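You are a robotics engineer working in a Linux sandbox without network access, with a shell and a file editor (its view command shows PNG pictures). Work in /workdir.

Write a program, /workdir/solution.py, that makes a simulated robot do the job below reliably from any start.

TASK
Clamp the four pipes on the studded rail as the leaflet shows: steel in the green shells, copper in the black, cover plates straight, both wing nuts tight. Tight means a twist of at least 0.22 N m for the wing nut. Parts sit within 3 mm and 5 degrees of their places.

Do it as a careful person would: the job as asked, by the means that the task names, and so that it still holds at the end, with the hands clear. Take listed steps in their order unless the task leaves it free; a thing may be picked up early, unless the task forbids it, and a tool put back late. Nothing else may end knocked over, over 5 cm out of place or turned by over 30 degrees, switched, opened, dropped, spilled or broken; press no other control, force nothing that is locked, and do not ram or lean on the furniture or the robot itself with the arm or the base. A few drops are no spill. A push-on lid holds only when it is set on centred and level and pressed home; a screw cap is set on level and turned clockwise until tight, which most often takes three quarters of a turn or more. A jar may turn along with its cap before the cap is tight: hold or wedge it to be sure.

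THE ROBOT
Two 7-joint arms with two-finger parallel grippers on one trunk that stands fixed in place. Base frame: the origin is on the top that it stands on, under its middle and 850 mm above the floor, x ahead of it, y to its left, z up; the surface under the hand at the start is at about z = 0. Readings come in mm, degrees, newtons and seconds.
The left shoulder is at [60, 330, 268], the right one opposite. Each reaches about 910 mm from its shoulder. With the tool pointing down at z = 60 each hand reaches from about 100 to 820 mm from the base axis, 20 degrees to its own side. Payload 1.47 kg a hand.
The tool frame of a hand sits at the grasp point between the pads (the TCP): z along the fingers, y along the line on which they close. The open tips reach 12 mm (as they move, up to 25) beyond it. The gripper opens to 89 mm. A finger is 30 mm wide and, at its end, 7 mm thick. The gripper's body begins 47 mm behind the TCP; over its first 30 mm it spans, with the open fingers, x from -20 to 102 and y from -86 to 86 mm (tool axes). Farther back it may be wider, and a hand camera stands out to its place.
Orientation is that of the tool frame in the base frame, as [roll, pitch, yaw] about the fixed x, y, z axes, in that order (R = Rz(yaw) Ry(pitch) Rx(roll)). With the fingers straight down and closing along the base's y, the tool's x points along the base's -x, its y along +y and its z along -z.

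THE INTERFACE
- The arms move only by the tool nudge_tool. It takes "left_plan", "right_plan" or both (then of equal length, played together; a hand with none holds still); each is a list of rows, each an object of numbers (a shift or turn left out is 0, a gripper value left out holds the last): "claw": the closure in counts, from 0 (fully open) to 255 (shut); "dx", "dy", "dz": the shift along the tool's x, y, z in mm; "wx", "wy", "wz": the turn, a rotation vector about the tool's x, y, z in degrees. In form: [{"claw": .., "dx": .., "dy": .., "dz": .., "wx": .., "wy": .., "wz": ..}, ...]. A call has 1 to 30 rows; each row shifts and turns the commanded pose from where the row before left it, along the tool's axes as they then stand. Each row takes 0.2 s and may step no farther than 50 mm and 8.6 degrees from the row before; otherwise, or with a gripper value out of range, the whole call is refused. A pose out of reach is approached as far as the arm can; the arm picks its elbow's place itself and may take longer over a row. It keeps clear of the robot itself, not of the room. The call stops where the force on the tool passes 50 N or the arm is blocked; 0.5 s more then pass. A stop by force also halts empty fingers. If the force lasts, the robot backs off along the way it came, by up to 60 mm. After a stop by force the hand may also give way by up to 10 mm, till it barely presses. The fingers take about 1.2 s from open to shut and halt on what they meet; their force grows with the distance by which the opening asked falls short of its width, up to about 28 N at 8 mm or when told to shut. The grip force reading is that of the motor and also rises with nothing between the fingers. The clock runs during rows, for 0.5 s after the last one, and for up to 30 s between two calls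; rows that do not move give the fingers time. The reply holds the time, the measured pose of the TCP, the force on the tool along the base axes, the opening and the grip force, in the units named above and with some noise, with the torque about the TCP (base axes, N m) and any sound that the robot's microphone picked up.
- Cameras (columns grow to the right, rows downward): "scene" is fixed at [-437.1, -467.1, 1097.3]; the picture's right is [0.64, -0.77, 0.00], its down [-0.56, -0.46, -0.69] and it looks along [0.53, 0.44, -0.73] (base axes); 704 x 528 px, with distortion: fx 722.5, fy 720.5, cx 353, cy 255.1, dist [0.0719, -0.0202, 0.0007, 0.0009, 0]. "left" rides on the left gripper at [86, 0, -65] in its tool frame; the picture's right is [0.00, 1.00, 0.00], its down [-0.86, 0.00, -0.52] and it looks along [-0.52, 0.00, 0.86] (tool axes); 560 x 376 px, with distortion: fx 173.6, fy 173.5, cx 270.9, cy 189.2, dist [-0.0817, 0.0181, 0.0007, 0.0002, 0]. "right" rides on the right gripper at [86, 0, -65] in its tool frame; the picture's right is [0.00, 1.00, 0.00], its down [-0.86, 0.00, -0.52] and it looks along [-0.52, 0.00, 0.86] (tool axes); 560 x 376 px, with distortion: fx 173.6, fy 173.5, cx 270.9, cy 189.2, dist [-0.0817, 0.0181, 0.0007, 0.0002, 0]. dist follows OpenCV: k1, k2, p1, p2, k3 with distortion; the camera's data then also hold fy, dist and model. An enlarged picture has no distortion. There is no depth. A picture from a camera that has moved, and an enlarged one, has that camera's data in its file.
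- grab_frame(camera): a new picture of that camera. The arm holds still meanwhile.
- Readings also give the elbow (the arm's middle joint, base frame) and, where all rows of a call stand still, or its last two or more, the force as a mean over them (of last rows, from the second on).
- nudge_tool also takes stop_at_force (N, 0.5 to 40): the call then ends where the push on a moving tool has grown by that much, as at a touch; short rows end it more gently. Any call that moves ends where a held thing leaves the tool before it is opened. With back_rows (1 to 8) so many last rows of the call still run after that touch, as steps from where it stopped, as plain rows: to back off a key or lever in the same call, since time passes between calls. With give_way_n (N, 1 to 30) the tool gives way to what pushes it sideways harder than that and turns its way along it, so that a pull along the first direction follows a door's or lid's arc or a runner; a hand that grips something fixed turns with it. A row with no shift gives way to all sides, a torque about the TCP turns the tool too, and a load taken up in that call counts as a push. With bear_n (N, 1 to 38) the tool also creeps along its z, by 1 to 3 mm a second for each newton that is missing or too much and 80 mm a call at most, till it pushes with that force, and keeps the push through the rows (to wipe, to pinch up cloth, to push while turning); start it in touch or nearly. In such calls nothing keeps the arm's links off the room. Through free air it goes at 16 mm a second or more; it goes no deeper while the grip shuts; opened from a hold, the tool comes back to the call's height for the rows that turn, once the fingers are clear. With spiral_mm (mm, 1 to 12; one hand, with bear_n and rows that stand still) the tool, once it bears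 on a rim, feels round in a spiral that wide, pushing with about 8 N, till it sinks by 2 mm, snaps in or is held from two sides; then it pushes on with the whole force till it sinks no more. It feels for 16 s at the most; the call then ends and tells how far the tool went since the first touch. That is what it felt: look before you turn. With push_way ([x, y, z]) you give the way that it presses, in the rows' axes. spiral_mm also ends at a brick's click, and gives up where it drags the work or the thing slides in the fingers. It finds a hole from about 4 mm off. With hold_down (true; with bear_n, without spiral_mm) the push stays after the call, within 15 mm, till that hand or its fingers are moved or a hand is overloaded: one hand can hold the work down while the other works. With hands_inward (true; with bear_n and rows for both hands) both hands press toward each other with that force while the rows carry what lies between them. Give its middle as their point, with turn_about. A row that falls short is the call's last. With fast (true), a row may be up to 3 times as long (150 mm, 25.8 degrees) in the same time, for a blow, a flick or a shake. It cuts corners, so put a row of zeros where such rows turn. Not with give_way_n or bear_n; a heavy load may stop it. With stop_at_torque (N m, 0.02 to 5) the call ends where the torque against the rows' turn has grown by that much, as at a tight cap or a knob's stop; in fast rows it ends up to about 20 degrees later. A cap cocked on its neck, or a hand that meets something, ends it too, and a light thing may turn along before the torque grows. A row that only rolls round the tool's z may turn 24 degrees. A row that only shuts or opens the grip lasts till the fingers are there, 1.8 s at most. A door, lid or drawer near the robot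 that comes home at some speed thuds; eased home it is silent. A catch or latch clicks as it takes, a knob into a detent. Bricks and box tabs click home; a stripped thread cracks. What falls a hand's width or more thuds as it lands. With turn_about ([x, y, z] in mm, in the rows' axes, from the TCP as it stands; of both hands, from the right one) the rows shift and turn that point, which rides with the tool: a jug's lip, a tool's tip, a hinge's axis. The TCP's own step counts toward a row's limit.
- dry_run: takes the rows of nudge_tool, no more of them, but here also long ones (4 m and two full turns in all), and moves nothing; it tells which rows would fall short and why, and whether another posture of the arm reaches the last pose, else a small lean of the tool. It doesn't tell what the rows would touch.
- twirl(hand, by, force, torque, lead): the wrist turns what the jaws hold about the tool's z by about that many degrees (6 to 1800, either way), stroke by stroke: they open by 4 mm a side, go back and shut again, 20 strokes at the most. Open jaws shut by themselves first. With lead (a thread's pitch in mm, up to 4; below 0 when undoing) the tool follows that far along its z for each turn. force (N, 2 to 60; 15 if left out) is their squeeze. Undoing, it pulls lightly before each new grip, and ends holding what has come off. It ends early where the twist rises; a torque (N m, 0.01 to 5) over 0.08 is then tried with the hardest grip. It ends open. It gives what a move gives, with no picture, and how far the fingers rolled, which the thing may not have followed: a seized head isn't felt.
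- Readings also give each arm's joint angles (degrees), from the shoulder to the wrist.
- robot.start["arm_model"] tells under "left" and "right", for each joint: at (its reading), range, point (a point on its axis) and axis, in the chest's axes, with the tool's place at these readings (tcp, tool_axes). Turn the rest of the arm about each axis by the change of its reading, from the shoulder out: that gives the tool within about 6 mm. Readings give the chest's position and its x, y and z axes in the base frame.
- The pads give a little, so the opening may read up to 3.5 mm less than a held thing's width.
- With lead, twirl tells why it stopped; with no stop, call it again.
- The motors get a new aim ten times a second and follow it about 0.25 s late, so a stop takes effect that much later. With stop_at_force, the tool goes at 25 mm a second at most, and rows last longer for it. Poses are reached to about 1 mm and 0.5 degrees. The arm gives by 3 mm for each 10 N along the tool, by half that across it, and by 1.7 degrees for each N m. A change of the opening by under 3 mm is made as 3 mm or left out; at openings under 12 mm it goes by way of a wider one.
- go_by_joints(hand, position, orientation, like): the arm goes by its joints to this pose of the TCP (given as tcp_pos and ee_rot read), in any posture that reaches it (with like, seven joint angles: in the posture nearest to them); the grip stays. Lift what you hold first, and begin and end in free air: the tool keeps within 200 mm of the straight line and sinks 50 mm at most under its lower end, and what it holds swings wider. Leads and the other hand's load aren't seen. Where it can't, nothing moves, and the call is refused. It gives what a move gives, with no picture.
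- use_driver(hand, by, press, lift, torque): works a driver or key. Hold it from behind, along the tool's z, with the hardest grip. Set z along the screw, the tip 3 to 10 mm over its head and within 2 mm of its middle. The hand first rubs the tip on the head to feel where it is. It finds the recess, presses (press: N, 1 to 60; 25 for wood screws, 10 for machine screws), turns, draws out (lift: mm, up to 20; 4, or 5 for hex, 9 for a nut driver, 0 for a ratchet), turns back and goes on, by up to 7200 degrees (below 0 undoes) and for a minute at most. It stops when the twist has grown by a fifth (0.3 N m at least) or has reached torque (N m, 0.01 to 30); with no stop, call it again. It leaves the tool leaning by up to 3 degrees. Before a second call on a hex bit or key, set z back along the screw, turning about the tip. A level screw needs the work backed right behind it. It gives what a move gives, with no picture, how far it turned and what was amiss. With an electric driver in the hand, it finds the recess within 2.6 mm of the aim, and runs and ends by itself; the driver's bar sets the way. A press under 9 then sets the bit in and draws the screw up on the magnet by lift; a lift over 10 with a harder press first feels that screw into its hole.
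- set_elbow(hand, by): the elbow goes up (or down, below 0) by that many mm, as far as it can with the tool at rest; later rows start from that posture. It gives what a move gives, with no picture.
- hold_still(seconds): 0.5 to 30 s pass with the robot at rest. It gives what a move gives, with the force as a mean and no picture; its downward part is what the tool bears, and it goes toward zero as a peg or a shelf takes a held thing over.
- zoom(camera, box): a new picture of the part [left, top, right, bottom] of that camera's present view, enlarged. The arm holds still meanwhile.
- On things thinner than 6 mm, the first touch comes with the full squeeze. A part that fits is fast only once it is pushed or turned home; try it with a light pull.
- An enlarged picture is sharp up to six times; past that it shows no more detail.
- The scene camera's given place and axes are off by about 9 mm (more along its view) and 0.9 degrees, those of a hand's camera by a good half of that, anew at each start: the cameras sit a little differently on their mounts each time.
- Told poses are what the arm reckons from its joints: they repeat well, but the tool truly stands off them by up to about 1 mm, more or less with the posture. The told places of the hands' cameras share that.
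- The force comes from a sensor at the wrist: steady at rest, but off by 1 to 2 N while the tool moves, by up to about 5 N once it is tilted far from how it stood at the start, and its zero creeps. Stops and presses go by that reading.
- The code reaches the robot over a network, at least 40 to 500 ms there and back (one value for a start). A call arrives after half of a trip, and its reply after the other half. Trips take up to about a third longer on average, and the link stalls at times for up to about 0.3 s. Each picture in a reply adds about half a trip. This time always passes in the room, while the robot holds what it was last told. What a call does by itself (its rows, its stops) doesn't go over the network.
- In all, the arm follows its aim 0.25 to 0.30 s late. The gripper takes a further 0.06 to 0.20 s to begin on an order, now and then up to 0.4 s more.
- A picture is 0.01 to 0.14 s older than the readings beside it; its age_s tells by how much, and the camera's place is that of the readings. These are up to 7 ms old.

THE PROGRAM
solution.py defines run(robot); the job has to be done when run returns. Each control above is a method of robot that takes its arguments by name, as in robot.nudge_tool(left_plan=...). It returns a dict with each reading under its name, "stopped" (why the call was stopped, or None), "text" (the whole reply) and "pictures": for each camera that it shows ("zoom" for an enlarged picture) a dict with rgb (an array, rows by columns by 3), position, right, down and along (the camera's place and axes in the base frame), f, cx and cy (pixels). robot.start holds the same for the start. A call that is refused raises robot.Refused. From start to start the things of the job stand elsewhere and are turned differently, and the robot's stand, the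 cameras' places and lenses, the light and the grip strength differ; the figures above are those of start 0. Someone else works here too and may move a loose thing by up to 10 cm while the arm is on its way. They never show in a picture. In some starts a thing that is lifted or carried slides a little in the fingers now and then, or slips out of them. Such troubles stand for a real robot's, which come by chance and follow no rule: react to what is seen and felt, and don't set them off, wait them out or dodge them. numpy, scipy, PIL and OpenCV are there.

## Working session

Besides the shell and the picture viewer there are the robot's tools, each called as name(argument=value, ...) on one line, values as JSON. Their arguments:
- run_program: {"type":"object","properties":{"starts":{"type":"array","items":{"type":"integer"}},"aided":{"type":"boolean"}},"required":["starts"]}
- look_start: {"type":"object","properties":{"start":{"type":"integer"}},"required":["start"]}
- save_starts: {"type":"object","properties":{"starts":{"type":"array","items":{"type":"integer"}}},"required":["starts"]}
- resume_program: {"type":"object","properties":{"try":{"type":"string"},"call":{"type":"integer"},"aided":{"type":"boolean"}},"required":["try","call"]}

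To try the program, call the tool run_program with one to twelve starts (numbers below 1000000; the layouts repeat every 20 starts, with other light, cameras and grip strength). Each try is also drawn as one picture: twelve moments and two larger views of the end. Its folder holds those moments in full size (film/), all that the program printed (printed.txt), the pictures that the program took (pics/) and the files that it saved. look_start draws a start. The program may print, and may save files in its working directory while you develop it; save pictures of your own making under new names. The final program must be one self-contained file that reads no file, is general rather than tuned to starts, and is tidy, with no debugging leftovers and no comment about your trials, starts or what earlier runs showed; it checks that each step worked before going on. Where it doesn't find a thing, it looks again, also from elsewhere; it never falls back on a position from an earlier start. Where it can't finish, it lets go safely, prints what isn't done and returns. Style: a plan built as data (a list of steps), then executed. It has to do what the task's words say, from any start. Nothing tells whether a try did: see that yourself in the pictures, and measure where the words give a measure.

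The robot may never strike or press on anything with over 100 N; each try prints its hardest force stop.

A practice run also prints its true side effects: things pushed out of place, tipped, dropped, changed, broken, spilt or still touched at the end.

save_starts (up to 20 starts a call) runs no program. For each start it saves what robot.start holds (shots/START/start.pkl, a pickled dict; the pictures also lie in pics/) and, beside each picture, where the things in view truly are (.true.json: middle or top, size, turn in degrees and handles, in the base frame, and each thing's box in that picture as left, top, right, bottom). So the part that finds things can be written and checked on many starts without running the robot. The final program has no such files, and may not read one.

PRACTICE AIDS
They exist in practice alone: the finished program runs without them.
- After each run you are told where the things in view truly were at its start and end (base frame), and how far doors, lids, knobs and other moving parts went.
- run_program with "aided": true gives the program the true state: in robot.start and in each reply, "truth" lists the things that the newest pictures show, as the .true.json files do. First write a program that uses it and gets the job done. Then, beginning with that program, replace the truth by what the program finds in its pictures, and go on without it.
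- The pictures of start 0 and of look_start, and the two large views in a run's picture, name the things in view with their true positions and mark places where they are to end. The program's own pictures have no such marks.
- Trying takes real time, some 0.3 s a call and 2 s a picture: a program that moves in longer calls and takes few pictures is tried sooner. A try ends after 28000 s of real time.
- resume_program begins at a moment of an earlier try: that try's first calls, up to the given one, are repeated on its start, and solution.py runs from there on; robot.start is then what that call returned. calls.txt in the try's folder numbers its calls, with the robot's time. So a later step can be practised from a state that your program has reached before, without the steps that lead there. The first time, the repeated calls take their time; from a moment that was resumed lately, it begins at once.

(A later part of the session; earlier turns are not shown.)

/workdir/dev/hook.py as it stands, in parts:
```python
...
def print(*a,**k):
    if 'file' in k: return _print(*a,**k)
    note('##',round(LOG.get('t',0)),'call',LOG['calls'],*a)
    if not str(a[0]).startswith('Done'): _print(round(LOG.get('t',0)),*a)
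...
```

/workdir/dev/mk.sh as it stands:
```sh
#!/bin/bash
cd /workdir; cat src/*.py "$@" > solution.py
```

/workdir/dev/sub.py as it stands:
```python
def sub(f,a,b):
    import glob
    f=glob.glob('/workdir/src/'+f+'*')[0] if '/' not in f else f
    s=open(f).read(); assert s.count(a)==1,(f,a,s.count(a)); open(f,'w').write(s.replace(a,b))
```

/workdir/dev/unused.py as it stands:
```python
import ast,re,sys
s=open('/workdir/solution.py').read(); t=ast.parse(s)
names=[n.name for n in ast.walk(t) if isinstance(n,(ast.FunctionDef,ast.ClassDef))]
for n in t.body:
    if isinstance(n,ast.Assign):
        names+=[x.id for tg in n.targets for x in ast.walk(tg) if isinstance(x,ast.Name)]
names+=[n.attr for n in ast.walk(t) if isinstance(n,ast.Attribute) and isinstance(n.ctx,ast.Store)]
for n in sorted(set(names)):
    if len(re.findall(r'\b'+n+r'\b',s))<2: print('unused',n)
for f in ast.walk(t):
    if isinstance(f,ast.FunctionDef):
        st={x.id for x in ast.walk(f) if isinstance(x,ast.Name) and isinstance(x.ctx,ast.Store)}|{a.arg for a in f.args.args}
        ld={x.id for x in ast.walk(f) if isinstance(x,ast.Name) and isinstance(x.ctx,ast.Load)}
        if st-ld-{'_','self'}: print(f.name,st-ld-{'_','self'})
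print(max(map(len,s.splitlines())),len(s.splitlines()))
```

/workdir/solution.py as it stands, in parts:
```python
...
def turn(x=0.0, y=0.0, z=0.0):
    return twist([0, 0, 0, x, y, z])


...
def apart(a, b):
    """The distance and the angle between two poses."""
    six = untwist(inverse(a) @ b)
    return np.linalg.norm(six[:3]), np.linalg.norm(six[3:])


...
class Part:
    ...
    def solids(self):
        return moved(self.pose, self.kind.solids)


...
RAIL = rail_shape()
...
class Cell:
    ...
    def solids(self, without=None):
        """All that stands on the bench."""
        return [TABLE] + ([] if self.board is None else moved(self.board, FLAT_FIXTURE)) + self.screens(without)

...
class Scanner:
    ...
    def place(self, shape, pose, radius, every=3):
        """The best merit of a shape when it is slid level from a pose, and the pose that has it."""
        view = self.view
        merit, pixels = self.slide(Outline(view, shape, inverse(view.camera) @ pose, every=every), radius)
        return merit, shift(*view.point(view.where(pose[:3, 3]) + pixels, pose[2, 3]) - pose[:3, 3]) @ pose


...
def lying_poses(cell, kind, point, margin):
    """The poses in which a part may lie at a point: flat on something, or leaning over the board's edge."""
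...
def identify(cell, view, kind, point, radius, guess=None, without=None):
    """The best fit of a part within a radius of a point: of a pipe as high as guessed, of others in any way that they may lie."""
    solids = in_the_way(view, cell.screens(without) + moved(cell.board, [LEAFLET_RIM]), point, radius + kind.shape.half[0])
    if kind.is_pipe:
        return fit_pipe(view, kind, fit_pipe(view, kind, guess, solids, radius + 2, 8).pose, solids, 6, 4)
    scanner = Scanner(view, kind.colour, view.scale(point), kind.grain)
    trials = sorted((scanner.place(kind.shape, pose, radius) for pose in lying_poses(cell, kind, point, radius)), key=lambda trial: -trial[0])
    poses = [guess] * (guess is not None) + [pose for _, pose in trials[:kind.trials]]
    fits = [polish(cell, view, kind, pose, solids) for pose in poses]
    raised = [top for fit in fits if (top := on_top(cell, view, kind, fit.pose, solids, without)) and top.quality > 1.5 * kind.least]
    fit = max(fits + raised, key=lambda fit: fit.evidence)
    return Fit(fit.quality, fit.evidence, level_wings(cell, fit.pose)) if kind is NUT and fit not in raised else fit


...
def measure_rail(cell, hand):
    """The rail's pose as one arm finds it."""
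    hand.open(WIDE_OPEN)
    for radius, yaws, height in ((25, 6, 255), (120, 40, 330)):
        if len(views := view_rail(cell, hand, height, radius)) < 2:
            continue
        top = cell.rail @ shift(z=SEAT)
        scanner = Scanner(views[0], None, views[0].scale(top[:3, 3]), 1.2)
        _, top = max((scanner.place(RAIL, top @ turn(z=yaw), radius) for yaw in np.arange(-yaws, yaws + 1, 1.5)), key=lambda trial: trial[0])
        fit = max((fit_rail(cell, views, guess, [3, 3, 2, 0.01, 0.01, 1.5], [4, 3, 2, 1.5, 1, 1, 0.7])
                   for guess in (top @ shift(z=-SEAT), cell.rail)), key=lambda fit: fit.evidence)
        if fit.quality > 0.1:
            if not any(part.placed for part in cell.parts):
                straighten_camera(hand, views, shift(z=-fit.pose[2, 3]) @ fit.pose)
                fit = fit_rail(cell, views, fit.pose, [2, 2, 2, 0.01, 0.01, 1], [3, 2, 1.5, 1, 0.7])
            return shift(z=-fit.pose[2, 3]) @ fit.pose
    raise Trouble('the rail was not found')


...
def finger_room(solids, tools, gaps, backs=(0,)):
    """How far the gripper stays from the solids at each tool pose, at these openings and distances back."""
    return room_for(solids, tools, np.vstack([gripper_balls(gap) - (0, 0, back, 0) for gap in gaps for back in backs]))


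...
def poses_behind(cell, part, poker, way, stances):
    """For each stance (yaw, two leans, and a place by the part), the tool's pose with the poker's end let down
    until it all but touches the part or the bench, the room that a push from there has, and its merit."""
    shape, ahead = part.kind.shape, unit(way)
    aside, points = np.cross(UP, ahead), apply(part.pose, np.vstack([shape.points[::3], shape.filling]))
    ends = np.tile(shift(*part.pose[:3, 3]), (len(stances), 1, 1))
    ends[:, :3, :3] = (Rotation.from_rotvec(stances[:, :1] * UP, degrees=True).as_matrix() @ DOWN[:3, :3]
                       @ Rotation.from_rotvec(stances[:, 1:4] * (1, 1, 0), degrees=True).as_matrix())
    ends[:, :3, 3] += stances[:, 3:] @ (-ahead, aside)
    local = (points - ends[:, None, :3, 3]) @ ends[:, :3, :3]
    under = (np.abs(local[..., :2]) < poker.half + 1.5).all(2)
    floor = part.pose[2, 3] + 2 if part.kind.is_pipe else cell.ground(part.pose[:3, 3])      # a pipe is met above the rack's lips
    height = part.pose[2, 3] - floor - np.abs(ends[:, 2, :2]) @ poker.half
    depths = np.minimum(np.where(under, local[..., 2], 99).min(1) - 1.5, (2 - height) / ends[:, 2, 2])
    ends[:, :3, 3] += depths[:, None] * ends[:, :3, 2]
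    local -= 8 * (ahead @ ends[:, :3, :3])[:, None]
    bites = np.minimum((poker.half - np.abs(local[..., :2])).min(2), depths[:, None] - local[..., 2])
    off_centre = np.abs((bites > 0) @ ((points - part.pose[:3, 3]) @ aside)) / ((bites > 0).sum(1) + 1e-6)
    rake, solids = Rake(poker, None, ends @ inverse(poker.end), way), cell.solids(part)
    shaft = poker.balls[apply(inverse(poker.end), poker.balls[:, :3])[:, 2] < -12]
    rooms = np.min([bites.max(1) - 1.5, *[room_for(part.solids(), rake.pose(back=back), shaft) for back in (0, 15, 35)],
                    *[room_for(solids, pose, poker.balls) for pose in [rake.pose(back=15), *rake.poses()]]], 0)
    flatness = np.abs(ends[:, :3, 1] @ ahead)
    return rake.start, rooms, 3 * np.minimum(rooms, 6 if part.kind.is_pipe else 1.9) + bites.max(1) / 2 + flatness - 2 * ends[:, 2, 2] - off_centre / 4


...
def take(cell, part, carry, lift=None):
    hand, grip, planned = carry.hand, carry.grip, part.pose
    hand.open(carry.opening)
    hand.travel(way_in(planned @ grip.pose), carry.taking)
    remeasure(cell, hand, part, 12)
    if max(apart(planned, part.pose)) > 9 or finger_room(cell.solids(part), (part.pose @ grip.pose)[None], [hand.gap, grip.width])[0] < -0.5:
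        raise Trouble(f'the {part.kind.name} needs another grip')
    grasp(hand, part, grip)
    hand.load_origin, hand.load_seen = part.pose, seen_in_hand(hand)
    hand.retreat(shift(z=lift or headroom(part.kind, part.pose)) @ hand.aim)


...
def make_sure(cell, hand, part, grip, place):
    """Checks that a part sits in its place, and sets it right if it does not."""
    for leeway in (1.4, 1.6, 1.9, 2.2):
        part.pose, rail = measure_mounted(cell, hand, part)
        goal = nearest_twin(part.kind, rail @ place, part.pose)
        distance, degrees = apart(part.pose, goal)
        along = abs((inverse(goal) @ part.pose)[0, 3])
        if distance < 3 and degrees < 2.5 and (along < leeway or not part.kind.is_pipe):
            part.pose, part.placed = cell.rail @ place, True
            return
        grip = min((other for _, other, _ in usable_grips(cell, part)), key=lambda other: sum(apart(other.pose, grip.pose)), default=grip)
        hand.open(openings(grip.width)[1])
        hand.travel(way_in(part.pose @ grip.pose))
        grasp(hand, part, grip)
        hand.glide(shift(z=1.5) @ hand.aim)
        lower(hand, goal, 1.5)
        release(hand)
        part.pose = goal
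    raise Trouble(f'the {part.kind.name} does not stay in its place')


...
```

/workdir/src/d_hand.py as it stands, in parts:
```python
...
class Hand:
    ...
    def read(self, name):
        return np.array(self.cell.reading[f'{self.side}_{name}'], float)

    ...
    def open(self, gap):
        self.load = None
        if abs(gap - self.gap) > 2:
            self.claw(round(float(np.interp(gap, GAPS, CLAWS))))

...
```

```bash
cd /workdir; grep -A1 "on rail.*\(steel\|copper\)" runs/040_start153/log.txt | cut -c1-200; grep "camera\|  rail \[.*,\|^## " runs/040_start153/log.txt | cut -c1-200 | head -30; grep -A1 "on rail.*\(steel\|copper\)" runs/053_start209/log.txt | cut -c1-200
```

```text
  on rail v041_measuremounted-l-steel [ 0.4  0.3  0.  -0.   0.  -0.3] q 1.49 err [1.  1.8 0.1] (yaw -90.0 tilt 0)
  rail ['v041_measuremounted-l-steel'] [285.7 101.7   0. ] 0.1 q 0.32
--
  on rail v046_measuremounted-l-steel [ 0.  -0.4  0.  -0.   0.  -0.6] q 1.45 err [-0.5  1.9  0.1] (yaw -89.0 tilt 0)
  rail ['v046_measuremounted-l-steel'] [285.6 101.5  -0. ] 0.2 q 0.32
--
  on rail v052_measuremounted-l-steel [-0.4 -0.6  0.   0.  -0.   0.4] q 1.43 err [-0.6  2.3  0.1] (yaw -90.0 tilt 0)
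  rail ['v052_measuremounted-l-steel'] [284.8 101.8  -0. ] 0.7 q 0.31
--
  on rail v088_measuremounted-l-copper [-0.4 -0.3  0.   0.  -0.   0.8] q 1.32 err [0.2 2.7 0.4] (yaw -90.0 tilt 0)
  rail ['v088_measuremounted-l-copper'] [285.6 101.7  -0. ] 0.2 q 0.27
--
  on rail v094_measuremounted-l-copper [-0.   0.8  0.  -0.  -0.  -0.1] q 1.27 err [1.5 2.4 0.4] (yaw -90.0 tilt 0)
  rail ['v094_measuremounted-l-copper'] [285.5 101.4  -0. ] -0.2 q 0.25
--
  on rail v099_measuremounted-l-copper [ 0.8  1.6  0.  -0.  -0.  -0.1] q 1.26 err [0.4 2.1 0.4] (yaw -90.0 tilt 1)
  rail ['v099_measuremounted-l-copper'] [285.7 101.7  -0. ] -0.4 q 0.23
  camera right [-1.9 -0.2 -2.   0.1  0.3  0.4]
  camera left [ 3.7 -2.7 -3.3  0.  -0.2 -0.2]
  rail ['v006_viewrail-r', 'v007_viewrail-r', 'v008_viewrail-r', 'v009_viewrail-r'] [285.3  99.5  -1.1] 0.0 q 0.29
  rail ['v006_viewrail-r', 'v007_viewrail-r', 'v008_viewrail-r', 'v009_viewrail-r'] [291.2  99.5  -0.9] 0.2 q 0.07
  rail ['v006_viewrail-r', 'v007_viewrail-r', 'v008_viewrail-r', 'v009_viewrail-r'] [285.2  99.4  -1. ] 0.1 q 0.36
  rail ['v010_viewrail-l', 'v011_viewrail-l', 'v012_viewrail-l', 'v013_viewrail-l'] [284.2  99.6   0.4] 0.0 q 0.28
  rail ['v010_viewrail-l', 'v011_viewrail-l', 'v012_viewrail-l', 'v013_viewrail-l'] [284.3  99.6   0.3] 0.0 q 0.28
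  rail ['v010_viewrail-l', 'v011_viewrail-l', 'v012_viewrail-l', 'v013_viewrail-l'] [283.6  99.8  -0.7] 0.1 q 0.31
## 126 call 74 Done: green shell, grooves up, on the left stud
## 167 call 95 Done: green shell, grooves up, on the right stud
  rail ['v042_viewrail-l', 'v043_viewrail-l', 'v044_viewrail-l', 'v045_viewrail-l'] [284.9 100.3  -2.4] 1.5 q 0.26
  rail ['v042_viewrail-l', 'v043_viewrail-l', 'v044_viewrail-l', 'v045_viewrail-l'] [285.5  99.4  -0.2] -0.1 q 0.22
  rail ['v047_viewrail-l', 'v048_viewrail-l', 'v049_viewrail-l', 'v050_viewrail-l'] [283.4 100.1  -2.2] 0.5 q 0.25
  rail ['v047_viewrail-l', 'v048_viewrail-l', 'v049_viewrail-l', 'v050_viewrail-l'] [286.4 100.2  -2.3] 1.4 q 0.22
## 247 call 139 Done: far steel pipe
  rail ['v053_viewrail-l', 'v054_viewrail-l', 'v055_viewrail-l', 'v056_viewrail-l'] [284.7 100.   -2.2] 0.4 q 0.14
  rail ['v053_viewrail-l', 'v054_viewrail-l', 'v055_viewrail-l', 'v056_viewrail-l'] [284.7 100.   -2.2] 0.4 q 0.14
## 292 call 162 Done: near steel pipe
## 306 call 168 green shell, grooves down, on the left stud: the fingers did not get hold of the green shell
## 313 call 171 green shell, grooves down, on the left stud: the green shell is not where it was
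## 363 call 195 Done: green shell, grooves down, on the left stud
## 380 call 204 green shell, grooves down, on the right stud: the left arm finds no free way
## 430 call 230 Done: green shell, grooves down, on the right stud
  rail ['v077_viewrail-r', 'v078_viewrail-r', 'v079_viewrail-r', 'v080_viewrail-r'] [284.9  99.8  -0.7] -0.3 q 0.38
  rail ['v077_viewrail-r', 'v078_viewrail-r', 'v079_viewrail-r', 'v080_viewrail-r'] [285.   99.8  -0.7] -0.3 q 0.38
## 485 call 259 Done: black shell, grooves up, on the left stud
## 561 call 294 Done: black shell, grooves up, on the right stud
  rail ['v089_viewrail-l', 'v090_viewrail-l', 'v091_viewrail-l', 'v092_viewrail-l'] [260.1 125.9   1.2] -0.7 q -0.35
  rail ['v089_viewrail-l', 'v090_viewrail-l', 'v091_viewrail-l', 'v092_viewrail-l'] [283.8 100.   -2. ] -0.4 q 0.18
## 608 call 319 Done: far copper pipe
  on rail v044_measuremounted-l-steel [ 0.4 -0.3  0.   0.  -0.  -0.4] q 1.58 err [-0.6  0.5  0.1] (yaw -90.0 tilt 0)
  rail ['v044_measuremounted-l-steel'] [284.2 100.1  -0. ] -0.1 q 0.38
--
  on rail v046_measuremounted-l-steel [ 0.   0.3  0.   0.  -0.  -0.4] q 1.54 err [-0.1  0.7  0.1] (yaw -90.0 tilt 0)
  rail ['v046_measuremounted-l-steel'] [284.2 100.3  -0. ] 0.2 q 0.41
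--
  on rail v064_measuremounted-l-copper [ 0.4 -0.1  0.   0.  -0.  -0.1] q 1.34 err [-0.2 -0.2  0.4] (yaw -90.0 tilt 1)
  rail ['v064_measuremounted-l-copper'] [284.6  99.7  -0. ] -0.0 q 0.36
--
  on rail v066_measuremounted-l-copper [ 0.   0.2  0.   0.  -0.  -0.1] q 1.32 err [-0.   0.4  0.4] (yaw -90.0 tilt 1)
  rail ['v066_measuremounted-l-copper'] [284.7 100.   -0. ] 0.1 q 0.33
```

```bash
cd /workdir; ls runs/042_start209 runs/042_start209/film; cat runs/042_start209/printed.txt | head -30; python3 - <<'EOF'
import glob,re,numpy as np
# measured axial offset (pipe against the rail in the same view) and its error
E=[]
for f in sorted(glob.glob('runs/04[1-9]_*/log.txt')+glob.glob('runs/05*/log.txt')):
    L=open(f).read().split('\n')
    for i,l in enumerate(L):
        m=re.match(r'\s+on rail v\d+_measuremounted-.-(steel|copper) .* err \[([^\]]*)\]',l)
        if m:
            r=re.match(r'\s+rail \[.*\] \[([^\]]*)\]',L[i+1])
            if r: 
                ry=float(r[1].split()[1]); E.append((float(m[2].split()[1]),ry-round(ry/50)*50))
E=np.array(E); d=E[:,0]-E[:,1]; print(len(E),E.mean(0),E.std(0),d.mean(),d.std(),np.sort(np.abs(d))[-8:])
EOF
```

```text
runs/042_start209:
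calls.txt
film
film.png
pics
printed.txt
solution.py

runs/042_start209/film:
00_0s.png
01_40s.png
02_76s.png
03_117s.png
04_167s.png
05_237s.png
06_327s.png
07_452s.png
08_624s.png
09_734s.png
10_858s.png
11_958s.png
Done: board, rail and parts found
Done: green shell, grooves up, on the left stud
Done: green shell, grooves up, on the right stud
Done: far steel pipe
Done: near steel pipe
Done: green shell, grooves down, on the left stud
Done: green shell, grooves down, on the right stud
Done: black shell, grooves up, on the left stud
Done: black shell, grooves up, on the right stud
Done: parts drawn out of tight places
Done: far copper pipe
Done: near copper pipe
Done: black shell, grooves down, on the left stud
Done: black shell, grooves down, on the right stud
Done: cover plate on the left stud
Done: cover plate on the right stud
Done: wing nut tight on the left stud
Done: wing nut tight on the right stud
182 [-0.23626374 -0.0543956 ] [0.6934571  0.46510948] -0.18186813186813192 0.6196869328126161 [1.6 1.6 1.6 1.7 1.8 1.9 2.1 2.4]
```

```bash
cd /workdir; cat > /tmp/ed10.py <<'EOF'
exec(open('dev/sub.py').read())
sub('g_','(1.4, 1.6, 1.9, 2.2)','(1.2, 1.5, 1.8, 2.2)')
sub('f_','''    flatness = np.abs(ends[:, :3, 1] @ ahead)
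    return rake.start, rooms, 3 * np.minimum(rooms, 6 if part.kind.is_pipe else 1.9) + bites.max(1) / 2 + flatness - 2 * ends[:, 2, 2] - off_centre / 4
''','''    flatness, ample = np.abs(ends[:, :3, 1] @ ahead), 6 if part.kind.is_pipe else 1.9
    return rake.start, rooms, 3 * np.minimum(rooms, ample) + bites.max(1) / 2 + flatness - 2 * ends[:, 2, 2] - off_centre / 4
''')
sub('e3','''    trials = sorted((scanner.place(kind.shape, pose, radius) for pose in lying_poses(cell, kind, point, radius)), key=lambda trial: -trial[0])
''','''    trials = [scanner.place(kind.shape, pose, radius) for pose in lying_poses(cell, kind, point, radius)]
    trials.sort(key=lambda trial: -trial[0])
''')
sub('e4','''        _, top = max((scanner.place(RAIL, top @ turn(z=yaw), radius) for yaw in np.arange(-yaws, yaws + 1, 1.5)), key=lambda trial: trial[0])
''','''        trials = [scanner.place(RAIL, top @ turn(z=yaw), radius) for yaw in np.arange(-yaws, yaws + 1, 1.5)]
        _, top = max(trials, key=lambda trial: trial[0])
''')
sub('g_','''    if max(apart(planned, part.pose)) > 9 or finger_room(cell.solids(part), (part.pose @ grip.pose)[None], [hand.gap, grip.width])[0] < -0.5:
''','''    room = finger_room(cell.solids(part), (part.pose @ grip.pose)[None], [hand.gap, grip.width])[0]
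    if max(apart(planned, part.pose)) > 9 or room < -0.5:
''')
EOF
python3 /tmp/ed10.py; cat dev/dryall.sh; bash dev/mk.sh; python3 dev/unused.py; grep -n -i "start[0-9]\|trial run\|earlier\|debug\|TODO" solution.py; timeout 500 bash dev/dryall.sh 3 2>&1 | tail -8
```

```text
#!/bin/bash
# dry run on the given layouts, two at a time
cd /workdir
one(){ DRY=/tmp/dry$1 timeout 1500 python3 dev/dry.py $1 hook.py blind.py > /tmp/dry_$1.txt 2>&1; }
export -f one
printf '%s\n' "$@" | xargs -P2 -I{} bash -c 'one {}'
for k in "$@"; do echo "== $k: $(grep -c ' take ' /tmp/dry$k/log.txt) takes"; awk '{$1="";print}' /tmp/dry_$k.txt | uniq -c | cut -c1-170; done
unused __post_init__
unused run
screw_on {'cell', 'place'}
140 2284
== 3: 20 takes
```

```bash
cd /workdir; bash dev/mk.sh; rm -rf bak/src_054; cp -r src bak/src_054; python3 -c "import ast;ast.parse(open('solution.py').read())"; grep -c "hook\|LOG\[" solution.py
```

```text
0
```

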